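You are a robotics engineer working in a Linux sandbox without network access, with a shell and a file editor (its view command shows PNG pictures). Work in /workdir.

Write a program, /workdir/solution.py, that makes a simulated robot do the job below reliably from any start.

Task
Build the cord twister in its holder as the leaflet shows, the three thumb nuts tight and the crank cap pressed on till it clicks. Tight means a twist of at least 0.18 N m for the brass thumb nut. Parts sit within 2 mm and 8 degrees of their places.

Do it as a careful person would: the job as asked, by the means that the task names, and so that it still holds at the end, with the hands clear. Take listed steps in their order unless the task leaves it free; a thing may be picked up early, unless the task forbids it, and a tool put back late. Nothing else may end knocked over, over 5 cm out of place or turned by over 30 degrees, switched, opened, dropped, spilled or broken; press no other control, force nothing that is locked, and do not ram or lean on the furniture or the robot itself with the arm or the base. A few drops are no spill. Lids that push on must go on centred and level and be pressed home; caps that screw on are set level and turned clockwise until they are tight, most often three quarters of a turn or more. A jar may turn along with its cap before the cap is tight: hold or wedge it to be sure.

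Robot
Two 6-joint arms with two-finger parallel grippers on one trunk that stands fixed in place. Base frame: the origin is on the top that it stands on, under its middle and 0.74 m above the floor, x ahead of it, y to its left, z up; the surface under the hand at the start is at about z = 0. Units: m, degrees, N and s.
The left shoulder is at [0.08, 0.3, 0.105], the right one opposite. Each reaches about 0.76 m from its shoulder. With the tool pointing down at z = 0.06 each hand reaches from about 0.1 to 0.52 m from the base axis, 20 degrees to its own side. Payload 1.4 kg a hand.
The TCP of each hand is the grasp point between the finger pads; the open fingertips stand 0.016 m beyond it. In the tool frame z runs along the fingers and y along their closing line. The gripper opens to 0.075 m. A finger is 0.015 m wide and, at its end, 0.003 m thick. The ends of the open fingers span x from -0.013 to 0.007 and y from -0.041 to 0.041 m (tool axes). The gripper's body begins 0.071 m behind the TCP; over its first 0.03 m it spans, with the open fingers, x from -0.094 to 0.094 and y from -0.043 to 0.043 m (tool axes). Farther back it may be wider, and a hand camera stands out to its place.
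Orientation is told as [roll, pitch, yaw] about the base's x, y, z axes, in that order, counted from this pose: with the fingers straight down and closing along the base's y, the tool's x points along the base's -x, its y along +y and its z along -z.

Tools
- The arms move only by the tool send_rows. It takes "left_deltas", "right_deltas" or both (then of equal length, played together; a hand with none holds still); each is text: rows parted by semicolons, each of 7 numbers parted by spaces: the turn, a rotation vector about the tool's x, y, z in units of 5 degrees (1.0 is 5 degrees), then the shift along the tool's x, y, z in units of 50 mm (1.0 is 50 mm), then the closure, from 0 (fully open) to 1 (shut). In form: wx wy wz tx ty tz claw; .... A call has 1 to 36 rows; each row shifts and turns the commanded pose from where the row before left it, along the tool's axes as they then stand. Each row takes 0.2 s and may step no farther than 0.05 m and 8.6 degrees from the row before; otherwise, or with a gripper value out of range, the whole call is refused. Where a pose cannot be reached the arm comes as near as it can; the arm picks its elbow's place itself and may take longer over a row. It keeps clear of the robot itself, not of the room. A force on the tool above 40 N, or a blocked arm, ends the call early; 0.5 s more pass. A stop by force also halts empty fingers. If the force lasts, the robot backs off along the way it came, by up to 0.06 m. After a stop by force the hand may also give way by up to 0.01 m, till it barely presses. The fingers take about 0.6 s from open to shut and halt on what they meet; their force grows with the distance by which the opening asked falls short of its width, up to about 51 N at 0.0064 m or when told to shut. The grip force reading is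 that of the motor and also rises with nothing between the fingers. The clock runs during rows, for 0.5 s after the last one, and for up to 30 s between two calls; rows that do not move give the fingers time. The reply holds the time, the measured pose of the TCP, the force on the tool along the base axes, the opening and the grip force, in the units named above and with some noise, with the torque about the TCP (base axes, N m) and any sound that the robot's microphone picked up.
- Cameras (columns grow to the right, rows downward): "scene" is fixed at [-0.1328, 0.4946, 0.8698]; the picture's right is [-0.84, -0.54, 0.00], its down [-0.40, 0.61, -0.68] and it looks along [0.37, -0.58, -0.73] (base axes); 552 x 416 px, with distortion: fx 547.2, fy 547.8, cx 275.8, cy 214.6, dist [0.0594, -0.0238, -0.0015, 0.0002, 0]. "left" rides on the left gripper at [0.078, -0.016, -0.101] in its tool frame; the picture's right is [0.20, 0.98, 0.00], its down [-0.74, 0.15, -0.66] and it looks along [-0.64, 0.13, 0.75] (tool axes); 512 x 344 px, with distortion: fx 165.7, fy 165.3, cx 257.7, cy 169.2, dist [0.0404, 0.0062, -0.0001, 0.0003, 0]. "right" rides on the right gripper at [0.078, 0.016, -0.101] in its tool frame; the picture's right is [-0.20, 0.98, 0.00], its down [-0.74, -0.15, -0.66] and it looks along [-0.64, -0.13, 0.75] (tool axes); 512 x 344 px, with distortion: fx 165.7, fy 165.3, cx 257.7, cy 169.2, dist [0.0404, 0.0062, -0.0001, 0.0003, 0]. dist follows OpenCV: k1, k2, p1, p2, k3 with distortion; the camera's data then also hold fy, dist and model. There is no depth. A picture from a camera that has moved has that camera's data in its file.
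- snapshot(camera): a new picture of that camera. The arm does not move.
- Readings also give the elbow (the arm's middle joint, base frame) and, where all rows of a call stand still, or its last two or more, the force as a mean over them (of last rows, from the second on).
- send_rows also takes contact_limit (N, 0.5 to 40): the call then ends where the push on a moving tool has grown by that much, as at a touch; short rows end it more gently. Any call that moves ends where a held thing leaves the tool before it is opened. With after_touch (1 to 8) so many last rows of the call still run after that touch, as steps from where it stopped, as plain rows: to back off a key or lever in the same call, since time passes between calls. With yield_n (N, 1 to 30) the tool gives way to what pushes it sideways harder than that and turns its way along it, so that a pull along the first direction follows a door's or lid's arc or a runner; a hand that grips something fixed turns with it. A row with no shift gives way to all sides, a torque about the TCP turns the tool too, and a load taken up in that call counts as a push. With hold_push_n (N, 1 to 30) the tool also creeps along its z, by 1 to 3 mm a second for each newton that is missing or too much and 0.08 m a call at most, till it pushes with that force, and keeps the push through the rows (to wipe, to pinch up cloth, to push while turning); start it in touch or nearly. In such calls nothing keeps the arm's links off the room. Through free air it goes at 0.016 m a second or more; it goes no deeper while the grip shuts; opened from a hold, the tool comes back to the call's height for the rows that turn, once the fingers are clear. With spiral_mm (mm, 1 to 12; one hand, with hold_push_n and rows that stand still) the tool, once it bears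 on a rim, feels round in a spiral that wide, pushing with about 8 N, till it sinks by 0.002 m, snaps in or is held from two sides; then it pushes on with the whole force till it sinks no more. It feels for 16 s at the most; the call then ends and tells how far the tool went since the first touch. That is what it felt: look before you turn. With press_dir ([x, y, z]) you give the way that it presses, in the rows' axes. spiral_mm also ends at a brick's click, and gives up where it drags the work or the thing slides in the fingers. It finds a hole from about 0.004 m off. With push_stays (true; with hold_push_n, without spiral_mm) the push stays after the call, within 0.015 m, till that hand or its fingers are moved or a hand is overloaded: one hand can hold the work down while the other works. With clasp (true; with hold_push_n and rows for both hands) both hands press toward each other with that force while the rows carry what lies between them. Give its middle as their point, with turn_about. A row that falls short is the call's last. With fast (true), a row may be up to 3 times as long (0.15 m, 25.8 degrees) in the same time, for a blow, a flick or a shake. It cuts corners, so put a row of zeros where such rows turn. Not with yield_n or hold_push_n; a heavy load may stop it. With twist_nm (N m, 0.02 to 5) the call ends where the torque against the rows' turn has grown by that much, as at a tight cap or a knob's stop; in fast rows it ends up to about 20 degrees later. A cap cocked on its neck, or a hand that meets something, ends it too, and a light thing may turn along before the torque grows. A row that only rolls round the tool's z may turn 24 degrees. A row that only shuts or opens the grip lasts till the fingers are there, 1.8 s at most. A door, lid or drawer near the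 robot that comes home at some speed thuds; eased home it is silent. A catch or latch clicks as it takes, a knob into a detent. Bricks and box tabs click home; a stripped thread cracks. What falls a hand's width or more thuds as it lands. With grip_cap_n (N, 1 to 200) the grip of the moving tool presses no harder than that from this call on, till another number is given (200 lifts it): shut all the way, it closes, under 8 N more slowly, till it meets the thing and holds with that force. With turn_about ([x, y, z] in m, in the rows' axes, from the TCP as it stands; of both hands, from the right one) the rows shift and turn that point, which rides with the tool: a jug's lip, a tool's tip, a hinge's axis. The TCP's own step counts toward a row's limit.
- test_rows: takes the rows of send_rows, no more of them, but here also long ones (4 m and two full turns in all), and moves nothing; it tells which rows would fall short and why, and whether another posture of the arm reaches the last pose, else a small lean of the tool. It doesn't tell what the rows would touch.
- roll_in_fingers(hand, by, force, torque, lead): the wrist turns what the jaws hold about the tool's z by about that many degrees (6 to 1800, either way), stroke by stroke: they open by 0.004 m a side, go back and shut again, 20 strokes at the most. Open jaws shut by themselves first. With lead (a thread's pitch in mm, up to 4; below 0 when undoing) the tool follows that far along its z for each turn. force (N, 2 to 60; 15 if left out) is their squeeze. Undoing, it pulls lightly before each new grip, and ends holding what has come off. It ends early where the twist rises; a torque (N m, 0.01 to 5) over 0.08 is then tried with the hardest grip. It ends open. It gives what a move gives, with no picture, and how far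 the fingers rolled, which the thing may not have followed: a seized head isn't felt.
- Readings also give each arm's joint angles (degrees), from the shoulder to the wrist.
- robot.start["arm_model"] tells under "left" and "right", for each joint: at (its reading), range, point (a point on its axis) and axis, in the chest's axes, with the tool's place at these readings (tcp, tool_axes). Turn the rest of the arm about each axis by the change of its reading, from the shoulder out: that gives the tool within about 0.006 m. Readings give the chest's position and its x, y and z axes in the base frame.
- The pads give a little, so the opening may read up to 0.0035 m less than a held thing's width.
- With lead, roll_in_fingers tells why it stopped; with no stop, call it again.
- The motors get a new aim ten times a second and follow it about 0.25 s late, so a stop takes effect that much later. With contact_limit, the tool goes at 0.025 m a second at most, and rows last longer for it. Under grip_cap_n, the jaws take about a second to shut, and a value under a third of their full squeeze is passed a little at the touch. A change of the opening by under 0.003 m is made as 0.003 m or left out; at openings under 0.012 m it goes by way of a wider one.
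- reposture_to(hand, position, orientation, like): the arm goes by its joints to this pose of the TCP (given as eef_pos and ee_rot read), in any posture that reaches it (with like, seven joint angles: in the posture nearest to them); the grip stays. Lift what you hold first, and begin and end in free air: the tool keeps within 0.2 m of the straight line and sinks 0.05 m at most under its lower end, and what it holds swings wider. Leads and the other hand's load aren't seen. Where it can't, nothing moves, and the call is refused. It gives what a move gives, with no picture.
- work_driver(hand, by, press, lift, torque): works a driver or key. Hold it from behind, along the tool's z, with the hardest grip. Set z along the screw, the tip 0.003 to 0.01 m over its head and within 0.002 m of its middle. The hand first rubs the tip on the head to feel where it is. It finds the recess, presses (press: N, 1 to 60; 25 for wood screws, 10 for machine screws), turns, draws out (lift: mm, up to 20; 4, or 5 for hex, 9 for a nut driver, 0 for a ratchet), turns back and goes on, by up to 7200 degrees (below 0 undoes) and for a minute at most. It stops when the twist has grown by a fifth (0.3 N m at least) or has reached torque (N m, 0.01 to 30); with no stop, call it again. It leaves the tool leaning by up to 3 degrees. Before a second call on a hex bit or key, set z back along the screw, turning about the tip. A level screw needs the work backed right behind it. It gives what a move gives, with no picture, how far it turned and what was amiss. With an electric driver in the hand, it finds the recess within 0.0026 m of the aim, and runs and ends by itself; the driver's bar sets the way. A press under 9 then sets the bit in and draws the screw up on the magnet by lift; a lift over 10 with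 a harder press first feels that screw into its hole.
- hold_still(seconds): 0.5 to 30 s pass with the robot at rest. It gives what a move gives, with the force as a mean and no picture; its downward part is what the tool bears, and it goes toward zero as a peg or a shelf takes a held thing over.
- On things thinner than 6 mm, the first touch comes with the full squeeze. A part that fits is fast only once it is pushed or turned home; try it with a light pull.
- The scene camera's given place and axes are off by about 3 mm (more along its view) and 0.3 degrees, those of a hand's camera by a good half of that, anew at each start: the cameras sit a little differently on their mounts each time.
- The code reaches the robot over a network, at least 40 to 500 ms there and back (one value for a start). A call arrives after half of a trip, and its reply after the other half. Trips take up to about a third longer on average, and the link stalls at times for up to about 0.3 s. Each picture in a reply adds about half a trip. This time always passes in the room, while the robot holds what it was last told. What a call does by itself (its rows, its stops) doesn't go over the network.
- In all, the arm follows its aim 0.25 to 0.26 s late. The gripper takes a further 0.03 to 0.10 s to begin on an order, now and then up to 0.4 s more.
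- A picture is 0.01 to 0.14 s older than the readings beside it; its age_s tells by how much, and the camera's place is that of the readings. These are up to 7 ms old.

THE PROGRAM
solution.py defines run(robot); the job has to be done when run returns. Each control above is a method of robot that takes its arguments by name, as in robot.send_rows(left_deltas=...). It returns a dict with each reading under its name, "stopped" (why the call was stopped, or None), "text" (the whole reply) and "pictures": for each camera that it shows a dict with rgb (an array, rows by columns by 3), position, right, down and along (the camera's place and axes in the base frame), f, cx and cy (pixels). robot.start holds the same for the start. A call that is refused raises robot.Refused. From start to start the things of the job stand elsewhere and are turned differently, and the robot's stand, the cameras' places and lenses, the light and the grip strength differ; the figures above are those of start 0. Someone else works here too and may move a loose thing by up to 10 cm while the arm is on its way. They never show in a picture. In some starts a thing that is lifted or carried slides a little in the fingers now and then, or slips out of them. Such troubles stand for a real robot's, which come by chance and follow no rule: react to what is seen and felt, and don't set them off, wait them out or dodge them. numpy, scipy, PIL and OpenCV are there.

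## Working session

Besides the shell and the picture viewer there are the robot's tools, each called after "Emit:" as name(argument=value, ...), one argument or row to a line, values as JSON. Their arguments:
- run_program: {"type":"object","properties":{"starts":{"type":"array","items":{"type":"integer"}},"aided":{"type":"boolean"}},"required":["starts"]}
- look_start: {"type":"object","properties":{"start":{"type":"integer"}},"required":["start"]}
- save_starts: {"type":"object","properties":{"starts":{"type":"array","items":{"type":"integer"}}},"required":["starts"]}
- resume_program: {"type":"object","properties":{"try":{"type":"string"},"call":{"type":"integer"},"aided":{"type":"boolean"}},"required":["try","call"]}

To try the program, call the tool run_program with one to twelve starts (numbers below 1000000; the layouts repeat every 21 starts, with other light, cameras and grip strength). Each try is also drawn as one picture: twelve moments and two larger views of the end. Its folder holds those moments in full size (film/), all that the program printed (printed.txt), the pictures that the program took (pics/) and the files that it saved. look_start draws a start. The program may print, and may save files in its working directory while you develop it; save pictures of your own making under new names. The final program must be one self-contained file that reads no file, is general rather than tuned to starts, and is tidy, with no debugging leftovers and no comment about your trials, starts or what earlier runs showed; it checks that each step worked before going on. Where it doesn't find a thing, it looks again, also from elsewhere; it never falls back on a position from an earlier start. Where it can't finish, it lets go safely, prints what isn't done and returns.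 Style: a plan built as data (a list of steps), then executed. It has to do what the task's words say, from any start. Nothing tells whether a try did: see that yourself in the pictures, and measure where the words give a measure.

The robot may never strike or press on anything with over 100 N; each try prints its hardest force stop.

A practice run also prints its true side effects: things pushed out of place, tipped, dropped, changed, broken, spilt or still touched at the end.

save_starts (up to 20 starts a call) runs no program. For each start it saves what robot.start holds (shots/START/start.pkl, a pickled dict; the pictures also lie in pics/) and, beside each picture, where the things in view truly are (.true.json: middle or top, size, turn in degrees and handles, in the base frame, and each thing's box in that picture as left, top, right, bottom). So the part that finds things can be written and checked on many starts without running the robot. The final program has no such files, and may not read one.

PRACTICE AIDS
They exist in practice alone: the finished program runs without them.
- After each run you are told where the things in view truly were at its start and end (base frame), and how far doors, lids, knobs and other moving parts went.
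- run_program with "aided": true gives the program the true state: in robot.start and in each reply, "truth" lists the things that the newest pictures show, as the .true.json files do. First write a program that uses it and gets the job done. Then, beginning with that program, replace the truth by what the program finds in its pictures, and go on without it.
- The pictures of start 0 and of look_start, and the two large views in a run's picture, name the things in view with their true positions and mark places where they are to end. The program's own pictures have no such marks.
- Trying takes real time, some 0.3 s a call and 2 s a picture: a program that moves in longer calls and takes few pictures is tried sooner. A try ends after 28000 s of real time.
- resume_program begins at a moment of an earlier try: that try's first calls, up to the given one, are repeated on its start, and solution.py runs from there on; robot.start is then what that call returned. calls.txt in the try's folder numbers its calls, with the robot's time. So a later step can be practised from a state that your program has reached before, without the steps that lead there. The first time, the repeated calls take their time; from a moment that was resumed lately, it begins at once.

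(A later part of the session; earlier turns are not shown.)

```bash
cd /workdir; cat src/d_shapes.py src/e_arm.py src/g_paddle.py
```

```text
# ---------------------------------------------------------------- keeping clear of things

WORLD = np.eye(4)


def block(frame, x, y, z, radius=0):
    """A solid given by its ranges (mm) in a frame, grown sideways by a radius."""
    ranges = np.array([x, y, z], float) * MM
    back = inverse(frame @ pose(position=ranges.mean(1)))
    return np.concatenate([back[:3].ravel(), np.ptp(ranges, axis=1) / 2, [radius * MM]])


def post(frame, radius, z, at=(0, 0)):
    return block(frame, [at[0]] * 2, [at[1]] * 2, z, radius)


def rod(a, b, radius):
    return post(pose(shortest_turn(UP, b - a), a), radius, (-radius / 2, norm(b - a) / MM + radius / 2))


def solid_depth(solids, local):
    x, y, z = (np.abs(local[k]) - solids[..., 12 + k] for k in range(3))
    side = np.sqrt(np.maximum(x, 0) ** 2 + np.maximum(y, 0) ** 2) + np.minimum(np.maximum(x, y), 0) - solids[..., 15]
    return np.sqrt(np.maximum(side, 0) ** 2 + np.maximum(z, 0) ** 2) + np.minimum(np.maximum(side, z), 0)


def signed_distance(solids, points):
    """Distances of points (..., 3) from each of the solids; negative inside."""
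    solids, points = np.reshape(solids, (-1, 16)).astype(np.float32), np.asarray(points, np.float32)
    flat = points.reshape(-1, 3)
    local = [flat @ solids[:, 4 * k:4 * k + 3].T + solids[:, 4 * k + 3] for k in range(3)]
    return solid_depth(solids, local).reshape(points.shape[:-1] + (len(solids),))


class Cloud:
    """Points on a moving body, each with the room that it wants around it."""

    FAR = 0.03

    def __init__(self, points, pads=0.0):
        rows = np.c_[points, np.broadcast_to(pads, len(points))]
        rows = np.resize(rows, (32 * -(-len(rows) // 32), 4))
        rows = rows[spatial.cKDTree(rows[:, :3], leafsize=4).indices].reshape(32, -1, 4).astype(np.float32)
        self.points, self.pads = rows[..., :3], rows[..., 3]
        nearest = norm(self.points - self.points.mean(1, keepdims=True)).argmin(1)
        self.middles = self.points[np.arange(32), nearest]
        self.radii = (norm(self.points - self.middles[:, None]) + self.pads).max(1)

    def clearance(self, poses, solids):
        """The least distance to the solids at each pose, up to FAR."""
        poses, solids = np.reshape(poses, (-1, 4, 4)).astype(np.float32), np.reshape(solids, (-1, 16)).astype(np.float32)
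        least = np.full(len(poses), self.FAR)
        for first in range(0, len(poses), 64):
            some = poses[first:first + 64]
            rough = signed_distance(solids, place(some, self.middles))
            bound = rough.min((1, 2), initial=self.FAR)
            which, group, solid = np.nonzero(rough - self.radii[:, None] < bound[:, None, None])
            frames = solids[solid, :12].reshape(-1, 3, 4) @ some[which]
            local = frames[..., :3] @ self.points[group].transpose(0, 2, 1) + frames[..., 3:]
            fine = solid_depth(solids[solid, None], local.transpose(1, 0, 2)) - self.pads[group]
            np.minimum.at(least, first + which, fine.min(1, initial=self.FAR))
        return least


def frustum(first, second):
    """Corners (2, 2, 2, 3) between two level rectangles, each given as z, x range and y range in mm."""
    return np.array([[[(x, y, z) for y in ys] for x in xs] for z, xs, ys in (first, second)], float) * MM


def skin(corners, spacing):
    """Points on the faces of a frustum."""
    counts = [2 + int(norm(np.diff(corners, axis=k)).max() / (spacing * MM)) for k in range(3)]
    blends = [np.linspace((1, 0), (0, 1), count) for count in counts]
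    points = np.einsum("ia,jb,kc,abcx->ijkx", *blends, corners)
    outer = np.ones(counts, bool)
    outer[1:-1, 1:-1, 1:-1] = False
    return points[outer]


FINGER = ((16, -6.5, 7.5, 2.5), (-1, -17.5, 8, 4.5), (-12, -27, 8, 6.5), (-29, -37, 8, 13),
          (-41, -52, 8.5, 18), (-53, -96, 9, 24), (-70, -96, 9, 26))
OPEN = 0.075


def hand_pieces(opening, sign):
    """The hand as frustums in the tool frame, each with its sampling step (mm)."""
    half, pieces = opening / 2 / MM, []
    for side in (1, -1):
        levels = [(z, (back, front), (side * half, side * (half + thick))) for z, back, front, thick in FINGER]
        pieces += [(frustum(a, b), step) for a, b, step in zip(levels, levels[1:], (4, 4, 6, 8, 12, 14))]
    for x, y, z in (((-98, 12), (-46, 46), (-92, -60)), ((-76, -12), (-32, 32), (-205, -92)),
                    ((58, 96), (16 * sign - 20, 16 * sign + 20), (-124, -84)), ((-12, 70), (-12, 20), (-135, -100))):
        pieces.append((frustum((z[0], x, y), (z[1], x, y)), 16))
    return pieces


@functools.lru_cache(maxsize=None)
def hand_cloud(opening_mm, sign):
    skins = [(skin(corners, step), (step - 4) * 0.4 * MM) for corners, step in hand_pieces(opening_mm * MM, sign)]
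    return Cloud(*joined([(points, np.full(len(points), pad)) for points, pad in skins]))


def cover_up(view, outlines, margin):
    """Marks the pixels behind convex point sets as showing nothing of the table."""
    mask = np.zeros(view.open.shape, np.uint8)
    for points in outlines:
        ahead = points[view.local(points)[:, 2] > 0.012]
        if len(ahead) > 2:
            cv2.fillConvexPoly(mask, cv2.convexHull(np.rint(view.project(ahead)).astype(np.int32)), 1)
    view.open &= cv2.dilate(mask, np.ones((2 * margin + 1,) * 2, np.uint8)) == 0


def first_hits(solids, eye, points):
    """Where the sight lines to points first enter each solid: 0 at the eye, 1 at the point, else infinite."""
    solids = np.reshape(solids, (-1, 16))
    frames, radius = solids[:, :12].reshape(-1, 3, 4), solids[:, 15]
    start = frames[:, :, :3] @ eye + frames[:, :, 3]
    way = ((points - eye) @ frames[:, :, :3].reshape(-1, 3).T).reshape(len(points), len(solids), 3) + 1e-12
    spread = (solids[:, 12:15] + radius[:, None] * (1, 1, 0)) / np.abs(way)
    enter, leave = (-start / way - spread).max(-1), (-start / way + spread).min(-1)
    square = dot(way[..., :2], way[..., :2])
    middle = -dot(start[:, :2], way[..., :2]) / square
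    outer = norm(solids[:, 12:14]) + radius
    half = np.sqrt(np.maximum(middle ** 2 - (dot(start[:, :2], start[:, :2]) - outer ** 2) / square, 0))
    enter, leave = np.maximum(enter, middle - half), np.minimum(leave, middle + half)
    return np.where((enter < leave) & (enter > 0), enter, np.inf)


def in_sight(solids, eye, points, depth=0.3 * MM):
    """Whether no solid lies more than a small depth before the points."""
    return (1 - first_hits(solids, eye, points).min(1, initial=np.inf)) * norm(points - eye) < depth


def hand_solids(tool, opening, sign):
    ranges = [np.stack([corners.min((0, 1, 2)), corners.max((0, 1, 2))], 1) for corners, _ in hand_pieces(opening, sign)]
    return [block(tool, *(sides / MM)) for sides in ranges]


def segment_gap(points, a, b):
    """Distances of points (n, k, 3) from segments (n, 3)."""
    way, offset = (b - a)[:, None], points - a[:, None]
    return norm(offset - way * np.clip(dot(offset, way) / dot(way, way), 0, 1)[..., None])


def carried(solids, frames):
    """Solids of a body, carried to one or many poses."""
    moved = solids[:, :12].reshape(-1, 3, 4) @ inverse(frames)[..., None, :, :]
    moved = moved.reshape(moved.shape[:-2] + (12,))
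    return np.concatenate([moved, np.broadcast_to(solids[:, 12:], moved.shape[:-1] + (4,))], -1)


# ---------------------------------------------------------------- moving an arm

class Trouble(Exception):
    """Something went otherwise than planned; the step may be tried again."""


class Unfinished(Exception):
    """The job cannot go on."""


ROW_SHIFT, ROW_TURN = 0.05, 5 * DEG
STIFFNESS = np.array([80.0, 80, 80, 10, 10, 10])


def between(a, b, shift=0.01, angle=4 * DEG):
    """Poses on the straight way from a to b, without a."""
    step = difference(b, a)
    count = max(1, math.ceil(norm(step[:3]) / shift), math.ceil(norm(step[3:]) / angle))
    return np.array([nudged(a, step * (k + 1) / count) for k in range(count)])


def joint_steps(a, b, angle=3 * DEG):
    return np.linspace(a, b, 2 + int(np.abs(b - a).max() / angle))[1:]


class Arm(Body):
    """An arm's readings, the pose it was last told to take, and its basic moves."""

    def __init__(self, robot, side):
        super().__init__(side, robot.start)
        self.limits[2, 0] = 25 * DEG
        self.robot, self.claw, self.trim, self.held = robot, 0.0, np.zeros(3), None
        self.random = np.random.default_rng(1)
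        self.note(robot.start)
        self.command = self.read

    def note(self, reply):
        self.read = self.read_pose(reply)
        self.q = self.told_joints(self.read)
        self.opening = reply[self.side + "_opening"]
        self.force = np.array(reply[self.side + "_ft_force"])
        self.reply = reply

    @property
    def tool(self):
        return self.true_pose(self.q)

    def play(self, told_poses, **options):
        """Sends poses, in the terms of the readings, as rows. Gives why it stopped early, if it did."""
        for first in range(0, len(told_poses), 36):
            rows = []
            for told in told_poses[first:first + 36]:
                step = inverse(self.command) @ told
                rows.append([*turn_vector(step[:3, :3]) / ROW_TURN, *step[:3, 3] / ROW_SHIFT, self.claw])
                self.command = told
            text = ";".join(" ".join(f"{value:.5f}" for value in row) for row in rows)
            self.note(self.robot.send_rows(**{self.side + "_deltas": text}, **options))
            if self.reply["stopped"] or "out of reach" in self.reply["text"]:
                self.command = self.read
                return self.reply["stopped"] or "out of reach"
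        return None

    def move(self, told_poses):
        stopped = self.play(told_poses)
        if stopped:
            raise Trouble(f"the {self.side} arm was stopped: {stopped}")

    def follow(self, corners, solids=None, load=None, rest=0):
        """Moves through joint positions, the slower the nearer things are, since the arm cuts corners."""
        told = [self.command]
        for a, b in zip([self.told_joints(self.command), *corners], corners):
            q = joint_steps(a, b, 0.25 * DEG)
            room = np.full(len(q), Cloud.FAR) if solids is None else np.repeat(self.clearance(q[::8], solids, load=load), 8)
            paces = np.maximum(ndimage.minimum_filter1d(room, 33) / Cloud.FAR, 0.55) ** 2
            fine = self.told_pose(q)
            for here, beyond, pace in zip(fine, fine[1:], paces):
                step = difference(beyond, told[-1])
                if norm(step[:3]) > 0.042 * pace or norm(step[3:]) > 8 * DEG * math.sqrt(pace):
                    told.append(here)
            told.append(fine[-1])
        self.move(told[1:] + told[-1:] * rest)
        self.trim = np.zeros(3)

    def travel(self, goal, solids, load=None, rest=0):
        self.follow(self.route(goal, solids, load), solids, load, rest)

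    def aim(self, tool, push=(0, 0, 0), point=(0, 0, 0), twist=0.0):
        """The pose to ask for so that the soft joints rest at a true pose while a point of the tool pushes and twists."""
        q = self.joints(shifted(tool, self.trim))
        points, axes, told = joint_axes(q)
        q = q + dot(axes, np.cross(place(told, point) - points, push) + twist * UP) / STIFFNESS
        if self.slack(q) < 0:
            raise Trouble(f"out of the {self.side} arm's reach")
        return self.told_pose(q)

    def glide(self, tool, stride=8 * MM, rest=0, **load):
        """Moves straight to a true pose."""
        goal = self.aim(tool, **load)
        self.move([*between(self.command, goal, stride), *[goal] * rest])

    def settle(self, tool, within=0.8 * MM, point=(0, 0, 0), tries=3):
        """Moves to a true pose and makes up for the joints' friction until a point of the tool is there."""
        self.glide(tool, rest=1)
        for _ in range(tries):
            miss = place(tool, point) - place(self.tool, point)
            if norm(miss) < within:
                break
            self.trim = self.trim + 0.7 * miss
            self.glide(tool)

    def set_jaws(self, opening, **options):
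        self.claw = 1 - min(opening, OPEN) / OPEN
        return self.play([self.command], **options)

    def look(self):
        view = View(self.robot.snapshot(camera=self.side)["pictures"][self.side], self)
        view.q, view.pose = self.q, self.mount
        cover_up(view, [skin(corners, 10) for corners, _ in hand_pieces(self.opening, self.sign)[:-2]], 4)
        view.pose = self.camera(self.q)
        return view

    def solids(self):
        tool, (shoulder, elbow, pitch, cross) = self.true_chain(self.q)
        return hand_solids(tool, self.opening, self.sign) + [rod(shoulder, elbow, 50), rod(elbow, pitch, 50), rod(pitch, cross, 45)]

    def clearance(self, q, solids, opening=None, load=None):
        """The room around the arm, its hand and a load (a cloud in the tool frame) at joint positions."""
        q = np.reshape(q, (-1, 6))
        tool, centres = self.true_chain(q)
        hand = hand_cloud(round((self.opening if opening is None else opening) / MM), self.sign)
        shares = np.linspace(0, 1, 7)[:, None]
        links = np.concatenate([centres[:, k, None] * (1 - shares) + centres[:, k + 1, None] * shares for k in (1, 2)], 1)
        own = segment_gap(place(tool, hand.middles), centres[:, 0], centres[:, 1]) - hand.radii - 0.03
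        own = np.where(own > 0, own + 12 * MM, own)
        room = [hand.clearance(tool, solids), signed_distance(solids, links).min((1, 2), initial=1) - 0.045, own.min(1, initial=1)]
        return np.min(room + ([load.clearance(tool, solids)] if load else []), 0)

    def effort(self, q, start=None):
        return norm((q - (self.q if start is None else start)) * (1.5, 1.5, 1.5, 1, 1, 0.6))

    def route(self, goal, solids, load=None):
        """Joint positions to pass on a clear way to a goal: straight if possible, else lifted or round about."""
        if self.slack(goal) < 0:
            raise Trouble(f"out of the {self.side} arm's reach")
        ends = np.array([self.q, goal])
        end_room = self.clearance(ends, solids, load=load)

        def clear(q):
            wanted = np.minimum(margin, (end_room - MM + 2.5 * margin * self.effort(q[:, None], ends)).min(1))
            return self.clearance(q, solids, load=load) >= wanted

        lift = np.array([0, -1, 0, 0, 0, 0]) * DEG
        raised = self.joints(shifted(self.true_pose(ends)[:, None], np.array([[20], [45], [80]]) * MM * UP))
        lifted = np.concatenate([*raised, *(ends[:, None] + np.array([[6], [13], [22], [35]]) * lift)])
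        for count, margin in ((0, 26 * MM), (50, 22 * MM), (50, 14 * MM), (200, 9 * MM)):
            draw = self.random.uniform(0, 1, (2, count, 1))
            stops = np.r_[lifted, ends[0] + (ends[1] - ends[0]) * draw[0] + 45 * lift * draw[1] + self.random.normal(0, 16 * DEG, (count, 6))]
            stops = stops[self.slack(stops) > DEG]
            stops = np.r_[ends, stops[clear(stops)]]
            costs, known = self.effort(stops[:, None], stops) ** (1 + count / 300) + 0.1, set()
            for _ in range(30 + count):
                before, way = sparse.csgraph.dijkstra(costs, indices=1, return_predecessors=True)[1], [0]
                while before[way[-1]] >= 0:
                    way.append(before[way[-1]])
                for a, b in set(zip(way, way[1:])) - known:
                    q = joint_steps(stops[a], stops[b], 2 * DEG)
                    if not all(clear(q[k::3]).all() for k in range(min(3, len(q)))):
                        costs[a, b] = costs[b, a] = 0
                        break
                    known.add((a, b))
                else:
                    if len(way) > 1:
                        return stops[way[1:]]
                    break
        raise Trouble(f"no clear way for the {self.side} arm")

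    def viewpoints(self, target, distances, elevations, count=4000):
        """Reachable joint positions from which the camera shows a point, clear of the fingers; and the eyes."""
        draw = self.random.uniform
        back = (axis_turn(2, draw(0, 2 * math.pi, count)) @ axis_turn(1, math.pi / 2 - np.radians(draw(*elevations, count))))
        off_middle = axis_turn(0, np.radians(draw(-30, -17, count))) @ axis_turn(1, np.radians(draw(-15, 15, count)))
        rotation = back @ TOOL_DOWN @ axis_turn(2, draw(0, 2 * math.pi, count)) @ off_middle
        eyes = target + back[:, :, 2] * draw(*distances, (count, 1))
        q = self.joints(pose(rotation, eyes) @ inverse(self.mount))
        reached = self.slack(q) > 4 * DEG
        return q[reached], eyes[reached]


# ---------------------------------------------------------------- the paddle and its holder

DECK, DECK_RADIUS = 59, 68
BUSH_HOLES = 36 * heading(np.radians([0, 120, -120]))[:, :2]
STUDS = 52 * heading(np.radians([60, -60, 180]))[:, :2]
RACK_SPOTS = np.array([(15, 167, 44), (15, 222, 44)])
TABLE = block(WORLD, (-200, 900), (-900, 900), (-100, 0))
DECK_HOLES = [(at, 6) for at in BUSH_HOLES] + [((0, 0), 4.2)]


def mosaic(views, grid, channel):
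    """The mean of a colour measure over the views that show each point of a grid."""
    total, count = np.zeros(grid.shape[:-1]), np.zeros(grid.shape[:-1])
    for view in views:
        pixels = view.project(grid)
        weight = view.shows(pixels) * (view.local(grid)[..., 2] > 0) / norm(grid - view.eye) ** 4
        total += weight * channel(sample(view.rgb, pixels))
        count += weight
    return (total / np.maximum(count, 1e-9)).astype(np.float32)


def find_paddle(views):
    """The paddle's frame, found as a light wooden disc with holes; and how well it matches."""
    step = 3 * MM
    patch = level_grid((-27 * step, 27.5 * step), (-27 * step, 27.5 * step), step) / MM
    best = -1, None
    for height in np.arange(DECK - 18, DECK + 19, 6) * MM:
        grid = level_grid((0.14, 0.56), (-0.5, 0.3), step, height)
        wood = mosaic(views, grid, lambda image: image[..., 0] - image[..., 2])
        for yaw in np.radians(np.arange(-28, 29, 4)):
            at = (patch @ axis_turn(2, yaw))[..., :2]
            light = np.maximum(np.clip((DECK_RADIUS - norm(at)) / 4 + 0.5, 0, 1), (at[..., 0] < 0) & (np.abs(at[..., 1]) < 15))
            holes = sum(np.clip((radius - norm(at - middle)) / 4 + 0.5, 0, 1) for middle, radius in DECK_HOLES)
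            match = cv2.matchTemplate(wood, (light - 2 * holes).astype(np.float32), cv2.TM_CCOEFF_NORMED)
            i, j = np.unravel_index(match.argmax(), match.shape)
            if match[i, j] > best[0]:
                best = match[i, j], flat_pose(*grid[i + 27, j + 27, :2], yaw, height - DECK * MM)
    return best[1], best[0]


def holder_solids(frame):
    legs = [block(frame @ flat_pose(0, 0, angle), (58, 79), (-9.5, 9.5), (10, 56)) for angle in np.radians([60, -60, 150, -150])]
    return legs + [block(frame, (-125, 90), (-85, 85), (0, 10)), block(frame, (-122, -100), (-26, 26), (10, DECK))]


def room_solids(frame):
    """The robot's own stand, the leaflets and the neighbouring kits."""
    leaflets = frame @ pose(axis_turn(1, 29 * DEG), (0.18, 0, 0))
    feet = [solid for y in (300, -300) for solid in (post(WORLD, 48, (0, 140), (60, y)), block(WORLD, (22, 98), (y - 102, y + 102), (0, 8)))]
    return feet + [post(WORLD, 40, (0, 900)), post(WORLD, 65, (0, 45)),
                   block(leaflets, (0, 100), (-295, 228), (0, 400)), block(leaflets, (0, 100), (410, 900), (0, 400)),
                   block(frame, (-120, 160), (360, 460), (0, 8)), block(frame, (-120, 160), (367, 455), (0, 30)),
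                   block(frame, (-110, 165), (476, 900), (0, 60)), block(frame, (-100, 150), (500, 900), (0, 170)),
                   block(frame, (-130, 300), (-900, -375), (0, 35)), block(frame, (170, 300), (-900, -400), (0, 400))]


def paddle_edges(frame):
    """Points and tangents of the edges of the paddle's top; the wood lies to their left."""
    rim = circle(DECK_RADIUS * MM, 90, (0, 0, DECK * MM))
    pieces = [[column[rim[0][:, 0] > -64 * MM] for column in rim]]
    for at, radius in DECK_HOLES:
        points, tangents = circle(radius * MM, 16, np.array([*at, DECK - 0.3]) * MM)
        pieces.append((points, -tangents))
    for side in (1, -1):
        pieces.append(polyline(np.array([(-72, 15 * side, DECK), (-112, 15 * side, DECK)])[::side] * MM, 5 * MM))
    points, tangents = joined(pieces)
    return place(frame, points), tangents @ frame[:3, :3].T


def paddle_equations(view, frame, solids, tolerance):
    """Equations for a nudge of the view that puts the paddle's edges where the picture shows them."""
    points, tangents = paddle_edges(frame)
    seen = in_sight(solids, view.eye, points) & (view.local(points)[:, 2] > 0.03) & (norm(points - view.eye) < 0.36)
    seen &= view.shows(view.project(points))
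    rows, misses, _ = edge_equations(view, points[seen], tangents[seen], tolerance, darkening)
    return np.c_[-rows, np.cross(rows, points[seen] - view.eye)], misses
```

```bash
cd /workdir; cat src/h_parts.py src/i_see.py
```

```text
# ---------------------------------------------------------------- the parts

BRASS, BLACK, CREAM, RED, GREEN, BROWN, WOOD, STEEL = range(8)
HOLE = -2


@dataclass(frozen=True)
class Piece:
    """A cylinder or, without a radius, a box of one colour; mm in the part's frame, z up as built."""

    colour: int
    z: tuple
    radius: float = 0
    x: tuple = (0, 0)
    y: tuple = (0, 0)
    teeth: int = 0

    def solid(self, frame):
        return block(frame, self.x, self.y, self.z, self.radius)

    @property
    def span(self):
        return self.radius + min(np.ptp(self.x), np.ptp(self.y)) / 2

    @property
    def bulk(self):
        """The piece as it looks: a gear's outline lies within its tips."""
        return replace(self, radius=self.radius - 1.5) if self.teeth else self

    def edges(self, spacing):
        if self.radius:
            count = max(12, round(2 * math.pi * self.radius / spacing))
            return joined([circle(self.radius * MM, count, np.array([self.x[0], self.y[0], z]) * MM) for z in self.z])
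        ring = [(self.x[i], self.y[j]) for i, j in ((0, 0), (1, 0), (1, 1), (0, 1), (0, 0))]
        lines = [[(*xy, z) for xy in ring] for z in self.z] + [[(*xy, z) for z in self.z] for xy in ring[1:]]
        return joined([polyline(np.array(line) * MM, spacing * MM) for line in lines])

    def flanks(self, eye):
        """The two straight lines that bound a cylinder as seen from an eye."""
        middle = np.array([self.x[0], self.y[0], 0]) * MM
        way = eye - middle
        angles = math.atan2(way[1], way[0]) + np.array([-1, 1]) * math.acos(min(1, self.radius * MM / norm(way[:2])))
        heights = np.arange(self.z[0] + 1, self.z[1] - 0.5, 2.0) * MM
        points = (middle + self.radius * MM * heading(angles)[:, None] + heights[:, None] * UP).reshape(-1, 3)
        return points, 0 * points + UP


@dataclass(frozen=True)
class Grip:
    """An upright stretch of a part that fingers can pinch (mm); a flat one only along the part's y."""

    width: float
    z: tuple
    x: float = 0
    flat: bool = False
    dislike: float = 0
    lean: float = None


@dataclass(eq=False)
class Kind:
    """A kind of part: its pieces, its holes as (z, radius, x, y) on the end faces, and where to hold it."""

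    name: str
    count: int
    pieces: tuple
    holes: tuple = ()
    grips: tuple = ()
    rests: tuple = (0, 90, 180)
    leans: tuple = (25, 50, 130)
    either_way_up: bool = False
    round: bool = True
    sweep: float = 0

    def __post_init__(self):
        self.height = max(piece.z[1] for piece in self.pieces) * MM
        self.stem = min(piece.z[1] for piece in self.pieces) * MM
        self.middle = self.height / 2 * UP
        self.colours = np.array([piece.colour for piece in self.pieces])
        self.lead = self.pieces[0]
        own = [piece for piece in self.pieces if piece.colour == self.lead.colour]
        self.heart = np.average([np.mean([piece.x, piece.y, piece.z], 1) for piece in own], 0,
                                [piece.span * np.ptp(piece.z) for piece in own]) * MM
        self.girth = norm(joined([piece.edges(2) for piece in own])[0] - self.heart).max() * 1.1 + 3 * MM
        self.bulk = np.array([piece.bulk.solid(WORLD) for piece in self.pieces])
        self.rims = joined([piece.bulk.edges(2 + piece.span / 16) for piece in self.pieces])
        self.mouths = [circle(radius * MM, 12, np.array([x, y, z]) * MM) for z, radius, x, y in self.holes]
        levels = [replace(piece, z=(z, z)) for piece in self.pieces for z in np.linspace(*piece.z, 2 + int(np.ptp(piece.z) / 6))]
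        self.points = np.unique(np.concatenate([level.edges(3 + level.span / 16)[0] for level in levels]), axis=0)
        self.size = norm(self.points - self.middle).max()

    def solids(self, frame):
        return [piece.solid(frame) for piece in self.pieces]

    def colour_along(self, eye, points):
        """The colour met on the way from an eye through points, all in the part's frame; -1 past the part."""
        hits = first_hits(self.bulk, eye, points)
        return np.where(np.isfinite(hits.min(1)), self.colours[hits.argmin(1)], -1)

    def outline(self, eye):
        """The edges in sight of an eye: points, tangents, and the colours to their left and right."""
        points, tangents = joined([self.rims] + [piece.bulk.flanks(eye) for piece in self.pieces if piece.radius])
        seen = in_sight(self.bulk, eye, points)
        points, tangents = points[seen], tangents[seen]
        aside = 0.4 * MM * unit(np.cross(points - eye, tangents))
        sides = self.colour_along(eye, np.concatenate([points - aside, points + aside])).reshape(2, -1).T
        edges = [(points, tangents, sides)]
        for points, tangents in self.mouths:
            upward = points[0, 2] > 0
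            if unit(eye - points[0])[2] * (1 if upward else -1) > 0.35:
                seen = in_sight(self.bulk, eye, points)
                edges.append((points[seen], tangents[seen] * (-1 if upward else 1), np.tile((self.colours[0], HOLE), (seen.sum(), 1))))
        return joined(edges)


BUSH = Kind("brass bush", 3, (Piece(BRASS, (8, 16.5), 8.3), Piece(BRASS, (0, 8), 5.6)),
            ((16.5, 3.2, 0, 0), (0, 3.2, 0, 0)), (Grip(17, (8, 16.5)),), (0, 71, 90, 180), (35, 130))
PINION = Kind("pinion spindle", 3, (Piece(CREAM, (36, 45.5), 14, teeth=12), Piece(CREAM, (45.5, 54.7), 6.6), Piece(STEEL, (0, 36), 2.8)),
              (), (Grip(28, (36, 45.5)), Grip(13.5, (45.5, 54.7), dislike=0.5)), (73, 90, 180), (0, 40, 115))
DRIVE = Kind("drive gear", 1, (Piece(RED, (17, 26.3), 26, teeth=24), Piece(RED, (26.3, 36), 7.3), Piece(RED, (8, 17), 7.3),
                               Piece(STEEL, (0, 8), 4), Piece(STEEL, (36, 59), 4.9), Piece(STEEL, (59, 70), 4.2), Piece(STEEL, (70, 80), 2.9)),
             (), (Grip(10, (36, 59)),), (37,), (0, 110))
SPACER = Kind("spacer", 3, (Piece(BLACK, (0, 27.8), 6.8),), ((27.8, 3.3, 0, 0), (0, 3.3, 0, 0)), (Grip(14, (8, 28)),), (0, 90, 180), (35, 65), either_way_up=True)
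COVER = Kind("gear cover", 1, (Piece(GREEN, (0, 5), 64), Piece(GREEN, (5, 19), 10.8)),
             ((19, 5.2, 0, 0), *((5, 3.4, *at) for at in STUDS)), (Grip(22, (5, 19), lean=-7.5),), (0,), (), round=False)
NUT = Kind("brass thumb nut", 3, (Piece(BRASS, (4, 14), 12.7), Piece(BRASS, (0, 4), 6.8)),
           ((14, 3.2, 0, 0), (0, 3.2, 0, 0)), (Grip(26, (4, 14), lean=-13),), sweep=135)
CRANK = Kind("crank", 1, (Piece(BROWN, (12, 39.5), 7.5, (47, 47)), Piece(STEEL, (0, 12), x=(-9, 55.8), y=(-8.8, 8.8))), ((12, 4, 0, 0),),
             (Grip(18, (0, 12), 14, flat=True), Grip(18, (0, 12), 24, flat=True, dislike=0.3), Grip(15, (14, 39), 47, dislike=6)), (0,), (18, -18), round=False, sweep=100)
CAP = Kind("crank cap", 1, (Piece(BLACK, (0, 12.3), 7.9),), ((0, 3.1, 0, 0),), (Grip(16, (0, 12.3)),))
RACK = Kind("rack", 1, (Piece(WOOD, (0, 4), x=(-120, 145), y=(115, 275)), Piece(WOOD, (0, 14), x=(-120, -65), y=(115, 275)),
                        Piece(WOOD, (0, 44), x=(-10, 40), y=(115, 275)), Piece(WOOD, (0, 14), x=(88, 132), y=(173, 217))))
TRAY = Kind("tray", 1, (Piece(WOOD, (0, 8), x=(-120, 165), y=(-275, -115)), *(Piece(WOOD, (8, 20), 2.5, (-45, -45), (y, y)) for y in (-140, -195, -250))))
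PADDLE = Kind("paddle", 1, (Piece(WOOD, (50, DECK), DECK_RADIUS), Piece(WOOD, (50, DECK), x=(-130, -60), y=(-15, 15)),
                            *(Piece(STEEL, (DECK, 106), 3, (x, x), (y, y)) for x, y in STUDS)),
              tuple((DECK, radius, *at) for at, radius in DECK_HOLES), (Grip(30, (50, DECK), -84, flat=True),), (0,), (), round=False)
KINDS = (BUSH, PINION, DRIVE, SPACER, COVER, NUT, CRANK, CAP)


@dataclass(eq=False)
class Part:
    kind: Kind
    frame: np.ndarray
    score: float = 1.0
    seated: bool = False
    inspected: bool = False

    @property
    def solids(self):
        return self.kind.solids(self.frame)

    @property
    def heart(self):
        return place(self.frame, self.kind.heart)


# ---------------------------------------------------------------- seeing the parts

def ramp(value, zero, one):
    return np.clip((value - zero) / (one - zero), 0, 1)


def likeness(rgb, white):
    """How much colours look like each of the parts' colours, from 0 to 1."""
    red, green, blue = np.moveaxis(rgb / white.astype(np.float32) + 0.03, -1, 0)
    warm, yellow = np.log(red / green), np.log(green / blue)
    tan, lime = yellow + warm, yellow - warm
    return np.stack([ramp(yellow, 0.45, 0.7) * ramp(lime, 0.2, 0.35) * ramp(green, 0.08, 0.16),
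                     ramp(green + 0.5 * tan.clip(0), 0.82, 0.22) * ramp(tan, 0.75, 0.45) * ramp(lime, 0.25, 0.15),
                     ramp(tan, 0.05, 0.11) * ramp(tan, 0.42, 0.3) * ramp(green, 0.3, 0.45) * ramp(lime, -0.04, 0.01),
                     ramp(warm, 0.55, 0.8), ramp(warm, -0.05, -0.13),
                     ramp(warm, 0.24, 0.38) * ramp(warm, 0.7, 0.55) * ramp(lime, 0.2, 0.08) * ramp(green, 0.75, 0.5),
                     ramp(tan, 0.15, 0.35) * ramp(lime, 0, 0.06), 0 * green], -1)


def edge_favour(view, sides):
    """Prefers edges that have the model's colours on the right sides."""
    rows, (left_colour, right_colour) = np.arange(len(sides)), sides.T

    def favour(left, right):
        change = likeness(left, view.white) - likeness(right, view.white)
        seen = np.maximum(change[rows, :, left_colour], -change[rows, :, right_colour])
        result = 0.15 + 0.85 * ramp(seen, 0.05, 0.5)
        result[((sides == STEEL) | (sides < 0)).all(1)] = 0.9
        result[(left_colour == right_colour) & (left_colour != STEEL)] = 0.6
        darker = ramp(right.sum(-1) / (left.sum(-1) + 1), 0.95, 0.7)
        return np.where(right_colour[:, None] == HOLE, darker, result)
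    return favour


def teeth_equations(kind, frame, view, points, tangents, outward):
    """Like edge_equations for a gear's rim, which lies where its colour is used up on average."""
    sight, radial = points - place(inverse(frame), view.eye), unit(points * (1, 1, 0))
    normals = unit(np.cross(sight, tangents)) * outward[:, None]
    smear = np.ptp(kind.lead.z) * np.abs(dot(sight, np.cross(UP, radial))) / (np.abs(sight[:, 2]) + 1e-6)
    inset = (2.4 * np.clip(1 - smear / 4.5, 0.2, 1) - 1.5) * dot(radial, normals)
    pixels = view.project(place(frame, points[:, None] + normals[:, None] * np.arange(-4, 4.1, 0.8)[:, None] * MM))
    like = likeness(sample(view.rgb, pixels), view.white)[..., kind.lead.colour]
    faded = (1.15 if kind.lead.colour == RED else 0.4) * norm(sight) / MM / view.focal[0]
    misses = (like.mean(1) - 0.5) * 8.8 + inset + faded
    support = view.shows(pixels).all(1) * np.clip(like[:, :2].mean(1) - like[:, -2:].mean(1), 0.05, 1)
    weight = np.sqrt(support) / 0.9
    return normals @ frame[:3, :3].T / MM * weight[:, None], misses * weight, support / (1 + (misses / 3) ** 2)


def part_equations(kind, frame, view, solids, tolerance):
    """Edge equations of a part in a view, the points they hold for, and how much edge was found and sought."""
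    local, tangents, sides = kind.outline(place(inverse(frame), view.eye))
    points, outward = place(frame, local), (sides[:, 0] >= 0) * 1.0 - (sides[:, 1] >= 0)
    toothed = (norm(local[:, :2]) > (kind.lead.radius - 2) * MM) & (kind.lead.teeth > 0)
    seen = view.shows(view.project(points)) & (view.local(points)[:, 2] > 0.02) & in_sight(view.blocks(solids), view.eye, points, 1.5 * MM)
    plain, toothed = np.flatnonzero(seen & ~toothed), np.flatnonzero(seen & toothed & (outward != 0))
    found = [edge_equations(view, points[plain], tangents[plain] @ frame[:3, :3].T, tolerance, edge_favour(view, sides[plain]))]
    if len(toothed):
        found.append(teeth_equations(kind, frame, view, local[toothed], tangents[toothed], outward[toothed]))
    (rows, misses, support), used = joined(found), np.r_[plain, toothed]
    outward[toothed] = 1
    weight = np.where(sides[used, 0] == sides[used, 1], 0.4, 1.0) * np.where((sides[used, 1] == HOLE) & (not kind.round), 1.5, 1)
    swell = outward[used] * norm(rows) * view.local(points[used])[:, 2] / view.focal[0]
    found = support @ weight ** 2 + 0.25 * (~seen).sum(), weight @ weight + (~seen).sum()
    return np.c_[rows, swell] * weight[:, None], misses * weight, points[used], np.array(found)


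def spread(shift, angle):
    return np.diag(np.r_[np.broadcast_to(shift, 3) * MM, np.broadcast_to(angle, 3) * DEG] ** 2)


def fit_edges(kind, frame, views, solids, tolerances, doubt=spread(8, 25)):
    """Moves a part until its edges lie on those in the views.

    Gives its frame, the share of its edges that were found, and the covariance of its heart's pose. Blur makes
    outlines swell or shrink a little, and several views never quite agree, so both are fitted too.
    """
    start = heart = frame @ pose(position=kind.heart)
    hold = np.diag(np.r_[np.full(7, 0.3), np.full(3 * len(views), 0.6 * MM if len(views) > 1 else 1e-6)] ** -2)
    hold[:6, :6] = np.linalg.inv(doubt)
    shifts = np.zeros((len(views), 3))
    for tolerance in tolerances:
        firm, push, found = hold.copy(), hold @ np.r_[difference(start, heart), 0, -shifts.ravel()], np.array([0, 1e-9])
        for k, view in enumerate(views):
            seen_at = shifted(heart, shifts[k]) @ pose(position=-kind.heart)
            rows, misses, points, share = part_equations(kind, seen_at, view, solids, tolerance)
            own = np.kron(np.eye(len(views))[k], rows[:, :3])
            rows = np.c_[rows[:, :3], np.cross(points - heart[:3, 3], rows[:, :3]), rows[:, 3], own]
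            firm, push, found = firm + rows.T @ rows, push + rows.T @ misses, found + share
        step = np.linalg.solve(firm, push)
        heart, shifts = nudged(heart, step[:6]), shifts + step[7:].reshape(-1, 3)
    return heart @ pose(position=-kind.heart), found[0] / found[1], np.linalg.inv(firm)[:6, :6]


def register(view, paddle, parts, solids):
    """Corrects where a view was taken from by the edges of the paddle and of the parts on it."""
    told, hold = view.pose, np.linalg.inv(2 * view.arm.doubt(view.q))
    for tolerance in (2.5, 1.6, 1, 0.6, 0.5):
        equations = [paddle_equations(view, paddle, view.blocks(solids), tolerance)]
        for part in parts:
            rows, misses, points, _ = part_equations(part.kind, part.frame, view, solids, tolerance)
            equations.append((np.c_[-rows[:, :3], np.cross(rows[:, :3], points - view.eye)], misses))
        rows, misses = joined(equations)
        view.pose = nudged(view.pose, np.linalg.solve(hold + rows.T @ rows, hold @ difference(told, view.pose) + rows.T @ misses))


def colour_patch(view, middle, radius, colour, solids):
    """Points across the line of sight, how far each is hidden, and how much it has a colour that the rim has not."""
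    steps = np.linspace(-1, 1, 21)
    across = np.stack(np.meshgrid(steps, steps, 0), -1).reshape(-1, 3)
    points = middle + radius * across @ shortest_turn(UP, middle - view.eye).T
    pixels, cover = view.project(points), first_hits(view.blocks(solids), view.eye, points).min(1)
    seen = view.shows(pixels) & (norm(across) < 1.05) & (cover > 1 - radius / norm(middle - view.eye))
    like, rim = likeness(sample(view.rgb, pixels[seen]), view.white)[:, colour], norm(across[seen]) > 0.85
    if rim.sum() > 8:
        floor = np.median(like[rim])
        like = ramp((like - floor) / max(np.percentile(like, 92) - floor, 0.3), 0.2, 0.6)
    return points[seen], cover[seen], like


def colour_overlap(kind, frames, views, solids):
    """For each frame, how well the part would cover just the patch of its colour in the views."""
    pieces, both, either = carried(kind.bulk, frames), np.zeros(len(frames)), 1e-9
    for view in views:
        points, cover, like = colour_patch(view, place(frames, kind.heart).mean(0), kind.girth, kind.lead.colour, solids)
        hits = first_hits(pieces, view.eye, points).reshape(len(points), *pieces.shape[:2])
        met, own = hits.min(2) < cover[:, None] + 0.015, kind.colours[hits.argmin(2)] == kind.lead.colour
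        both, either = both + like @ (met & own), either + (met & own).sum(0) + like @ ~met
    return both / either


def nearest_views(views, point, solids, count):
    """The closest views that show a point."""
    showing = [view for view in views if view.local(point)[2] > 0.03 and view.shows(view.project(point), 8)
               and in_sight(view.blocks(solids), view.eye, point[None], 4 * MM)[0]]
    return sorted(showing, key=lambda view: norm(view.eye - point))[:count]


def colour_votes(views, points, colours, solids, reach=0.4):
    """For each point, how much the views that show it agree that a patch of each colour is there."""
    total, count = np.zeros((len(points), len(colours))), np.zeros(len(points))
    for view in views:
        like = likeness(cv2.GaussianBlur(view.rgb.astype(np.float32), (0, 0), 0.8), view.white)
        like[..., CREAM] = cv2.erode(like[..., CREAM], np.ones((3, 3), np.uint8))
        for colour in (BLACK, CREAM, BROWN):
            like[..., colour] = cv2.morphologyEx(like[..., colour], cv2.MORPH_TOPHAT, np.ones((41, 41), np.uint8))
        coarse = np.stack(np.meshgrid(*(np.arange(0, size + 5, 5) for size in view.size)), -1)
        free = first_hits(view.blocks(solids), view.eye, view.eye + view.rays(coarse).reshape(-1, 3)).min(1).clip(0, 1)
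        near = np.flatnonzero((norm(points - view.eye) < reach) & (view.local(points)[:, 2] > 0.03))
        pixels, distance = view.project(points[near]), norm(points[near] - view.eye)
        weight = view.shows(pixels) * (distance < sample(free.reshape(coarse.shape[:2]), pixels / 5)) * np.minimum(1, 0.25 / distance) ** 3
        total[near] += weight[:, None] * sample(cv2.GaussianBlur(like, (0, 0), 1.5)[..., colours], pixels).reshape(len(near), len(colours))
        count[near] += weight
    return total / (count[:, None] + 1)


def colour_middle(point, colour, radius, views, solids):
    """Draws a point to the middle of the patches of a colour around it."""
    for _ in range(3):
        firm, push = 0.05 * np.eye(3), np.zeros(3)
        for view in views:
            points, _, like = colour_patch(view, point, radius, colour, solids)
            weight, sight = (len(points) / 350) ** 4 * min(1, like.sum() / 60), unit(point - view.eye)
            firm += weight * (np.eye(3) - np.outer(sight, sight))
            push += weight * like @ (points - point) / (like.sum() + 1e-6)
        point = point + np.linalg.solve(firm, push)
    return point


def tilt_of(frame):
    return angle_between(frame[:3, 2], UP)


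def postures(kind):
    """Ways in which a kind of part may lie about, in families that differ only by their heading."""
    tilts = [axis_turn(1, tilt * DEG) for tilt in kind.rests + kind.leans]
    tilts += [axis_turn(0, roll * DEG) for roll in (90, -90) if kind is CRANK]
    count = 25 if kind in (CRANK, PINION, COVER) else 12
    return [spins(1 if kind.round and abs(tilt[2, 2]) > 0.999 else count)[:, :3, :3] @ tilt for tilt in tilts]


def at_rest(kind, frame, solids):
    """The nearest frame in which a part would lie freely on the flat thing under it."""
    heart, axis = place(frame, kind.heart), frame[:3, 2]
    tilt = min(np.radians(kind.rests), key=lambda rest: abs(rest - tilt_of(frame)))
    rotation = shortest_turn(axis, math.cos(tilt) * UP + math.sin(tilt) * unit(axis * (1, 1, 0) + 1e-9 * EX)) @ frame[:3, :3]
    rested = pose(rotation, heart - rotation @ kind.heart)
    lowest = place(rested, kind.points)[:, 2].min()
    above = heart * (1, 1, 0) + max(heart[2] + 10 * MM, 20 * MM) * UP
    return shifted(rested, (above[2] - min(first_hits(solids, above, above[None] - UP).min(), above[2]) - lowest) * UP)


def appraised(kind, frame, views, solids, tolerances, doubt=spread(8, 25)):
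    """A loose part fitted to the views, with a score for its edges, its colours and its resting on something."""
    frame, edges, _ = fit_edges(kind, frame, views, solids, tolerances, doubt)
    gaps = signed_distance(solids, place(frame, kind.points)).min(1)
    gap = gaps.min()
    if kind in (BUSH, PINION, DRIVE) and tilt_of(frame) < 15 * DEG:
        gap = min(abs(gap), abs(gaps[kind.points[:, 2] >= kind.stem].min()))
    overlap = colour_overlap(kind, frame[None], views, solids)[0]
    return Part(kind, frame, (edges + overlap) / 2 * (0.4 + 0.6 * ramp(abs(gap), 9 * MM, MM)))


def recognise(kind, point, views, solids, tries=4):
    """The best fit of a kind of part to the patch of its colour at a point."""
    fits = [Part(kind, pose(position=point - kind.heart), 0)]
    if len(views) < 2:
        return fits[0]
    if kind is COVER:
        rested = at_rest(kind, pose(position=point), solids)
        point = place(fit_edges(kind, rested, views, solids, (8, 6, 4, 2.5), spread((20, 20, 2), 2))[0], kind.heart)
    else:
        point = colour_middle(point, kind.lead.colour, kind.girth, views, solids)
    guesses = []
    for turns in postures(kind):
        frames = pose(turns, point - turns @ kind.heart)
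        rough = colour_overlap(kind, frames, views[:4], solids)
        guesses += [(rough[k], frames[k]) for k in np.argsort(-rough)[:None if kind.size > 0.025 else 1] if rough[k] > 0.2]
    guesses.sort(key=lambda guess: -guess[0])
    if kind.size > 0.025:
        fits = [(rough, *fit_edges(kind, frame, views[:3], solids, (3, 1.5), spread(2, 10))) for rough, frame in guesses]
        guesses = sorted(((rough / 4 + edges, frame) for rough, frame, edges, _ in fits), key=lambda guess: -guess[0])
    for _, frame in guesses[:tries]:
        fits.append(appraised(kind, frame, views, solids, (2.5, 2, 1.5, 1, 0.6)))
        rested = at_rest(kind, fits[-1].frame, solids)
        if angle_between(rested[:3, 2], fits[-1].frame[:3, 2]) < 20 * DEG:
            fits.append(appraised(kind, rested, views, solids, (2, 1.5, 1, 0.6), spread((3, 3, 0.05), (0.05, 0.05, 10))))
            fits[-1].score += 0.02
    return max(fits, key=lambda fit: fit.score)


def open_end(frame, views, solids):
    """Above zero if the views show the cap's hole at the lower end of its frame, below zero if at the upper."""
    total = 0
    for height, outward in ((0, -1), (CAP.height, 1)):
        middle = place(frame, height * UP)
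        for view in views:
            facing = outward * frame[:3, 2] @ unit(view.eye - middle)
            rings = [view.project(place(frame, circle(radius * MM, 16, height * UP)[0])) for radius in (0.6, 1.6, 5.3)]
            if facing > 0.45 and view.shows(rings[2]).all() and in_sight(view.blocks(solids), view.eye, middle[None], MM)[0]:
                inner, rim = np.mean(sample(view.rgb, np.array(rings[:2]))), np.median(sample(view.rgb, rings[2]))
                total -= outward * facing * np.clip(math.log((rim + 5) / (inner + 5)) - 0.15, -0.15, 0.3) * min(1, 0.15 / norm(view.eye - middle)) ** 2
    return total


def identify(colour, point, views, solids):
    """The part of a colour that best explains what the views show at a point."""
    views = nearest_views(views, point, solids, 6)
    part = max((recognise(kind, point, views, solids) for kind in KINDS if kind.lead.colour == colour), key=lambda part: part.score)
    if part.kind is CAP and open_end(part.frame, views, solids) < 0:
        part.frame = part.frame @ pose(TOOL_DOWN, CAP.height * UP)
    return part


def colour_leads(views, points, colours, solids, most=12):
    """The points at which the views agree best on each colour: (vote, colour, point), best first."""
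    leads = []
    for colour, votes in zip(colours, colour_votes(views, points, colours, solids).T):
        radius = min(kind.girth for kind in KINDS if kind.lead.colour == colour)
        for _ in range(most):
            vote, point = votes.max(), points[votes.argmax()]
            if vote < 0.08:
                break
            peak = norm(points - point) < radius
            for _ in range(4):
                point = np.average(points, 0, (norm(points - point) < radius) * ramp(votes, 0.6 * vote, vote) + 1e-12)
            leads.append((vote, colour, point))
            votes[peak | (norm((points - point) * (1, 1, 0.5)) < radius + 5 * MM)] = 0
    return sorted(leads, key=lambda lead: -lead[0])


def lying_places(frame, solids, supports):
    """A grid of the points at which the heart of a loose part may be."""
    grid = place(frame, level_grid((-0.29, 0.3), (-0.37, 0.355), 4 * MM)).reshape(-1, 3)
    layers = (grid + height * MM * UP for height in range(6, 125, 6))
    near = (layer[signed_distance(supports, layer).min(1) < 31 * MM] for layer in layers)
    return np.concatenate([layer[signed_distance(solids, layer).min(1) > 3 * MM] for layer in near])


def tooth_phase(kind, frame, views, solids):
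    """The angle of one of a gear's teeth in its frame, and how clearly the teeth were seen."""
    gear, angles = kind.lead, np.arange(0, 2 * math.pi, 2 * math.pi / kind.lead.teeth / 12)
    total = 0
    for view in views:
        for inset in (1.0, 1.8, 2.6):
            points = place(frame, (heading(angles) * (gear.radius - inset) + gear.z[1] * UP) * MM)
            pixels = view.project(points)
            seen = (view.shows(pixels) & in_sight(np.r_[view.blocks(solids), kind.solids(frame)], view.eye, points, MM)).reshape(-1, 12).all(1)
            red, green, blue = np.log(sample(view.rgb, pixels) + 8).T
            waves = ((red - green if gear.colour == RED else 2 * blue - red) * np.exp(1j * gear.teeth * angles)).reshape(-1, 12).sum(1)
            total += (waves / (np.abs(waves) + 0.1))[seen].sum()
    return np.angle(total) / gear.teeth, abs(total) / (3 * gear.teeth * len(views))
```

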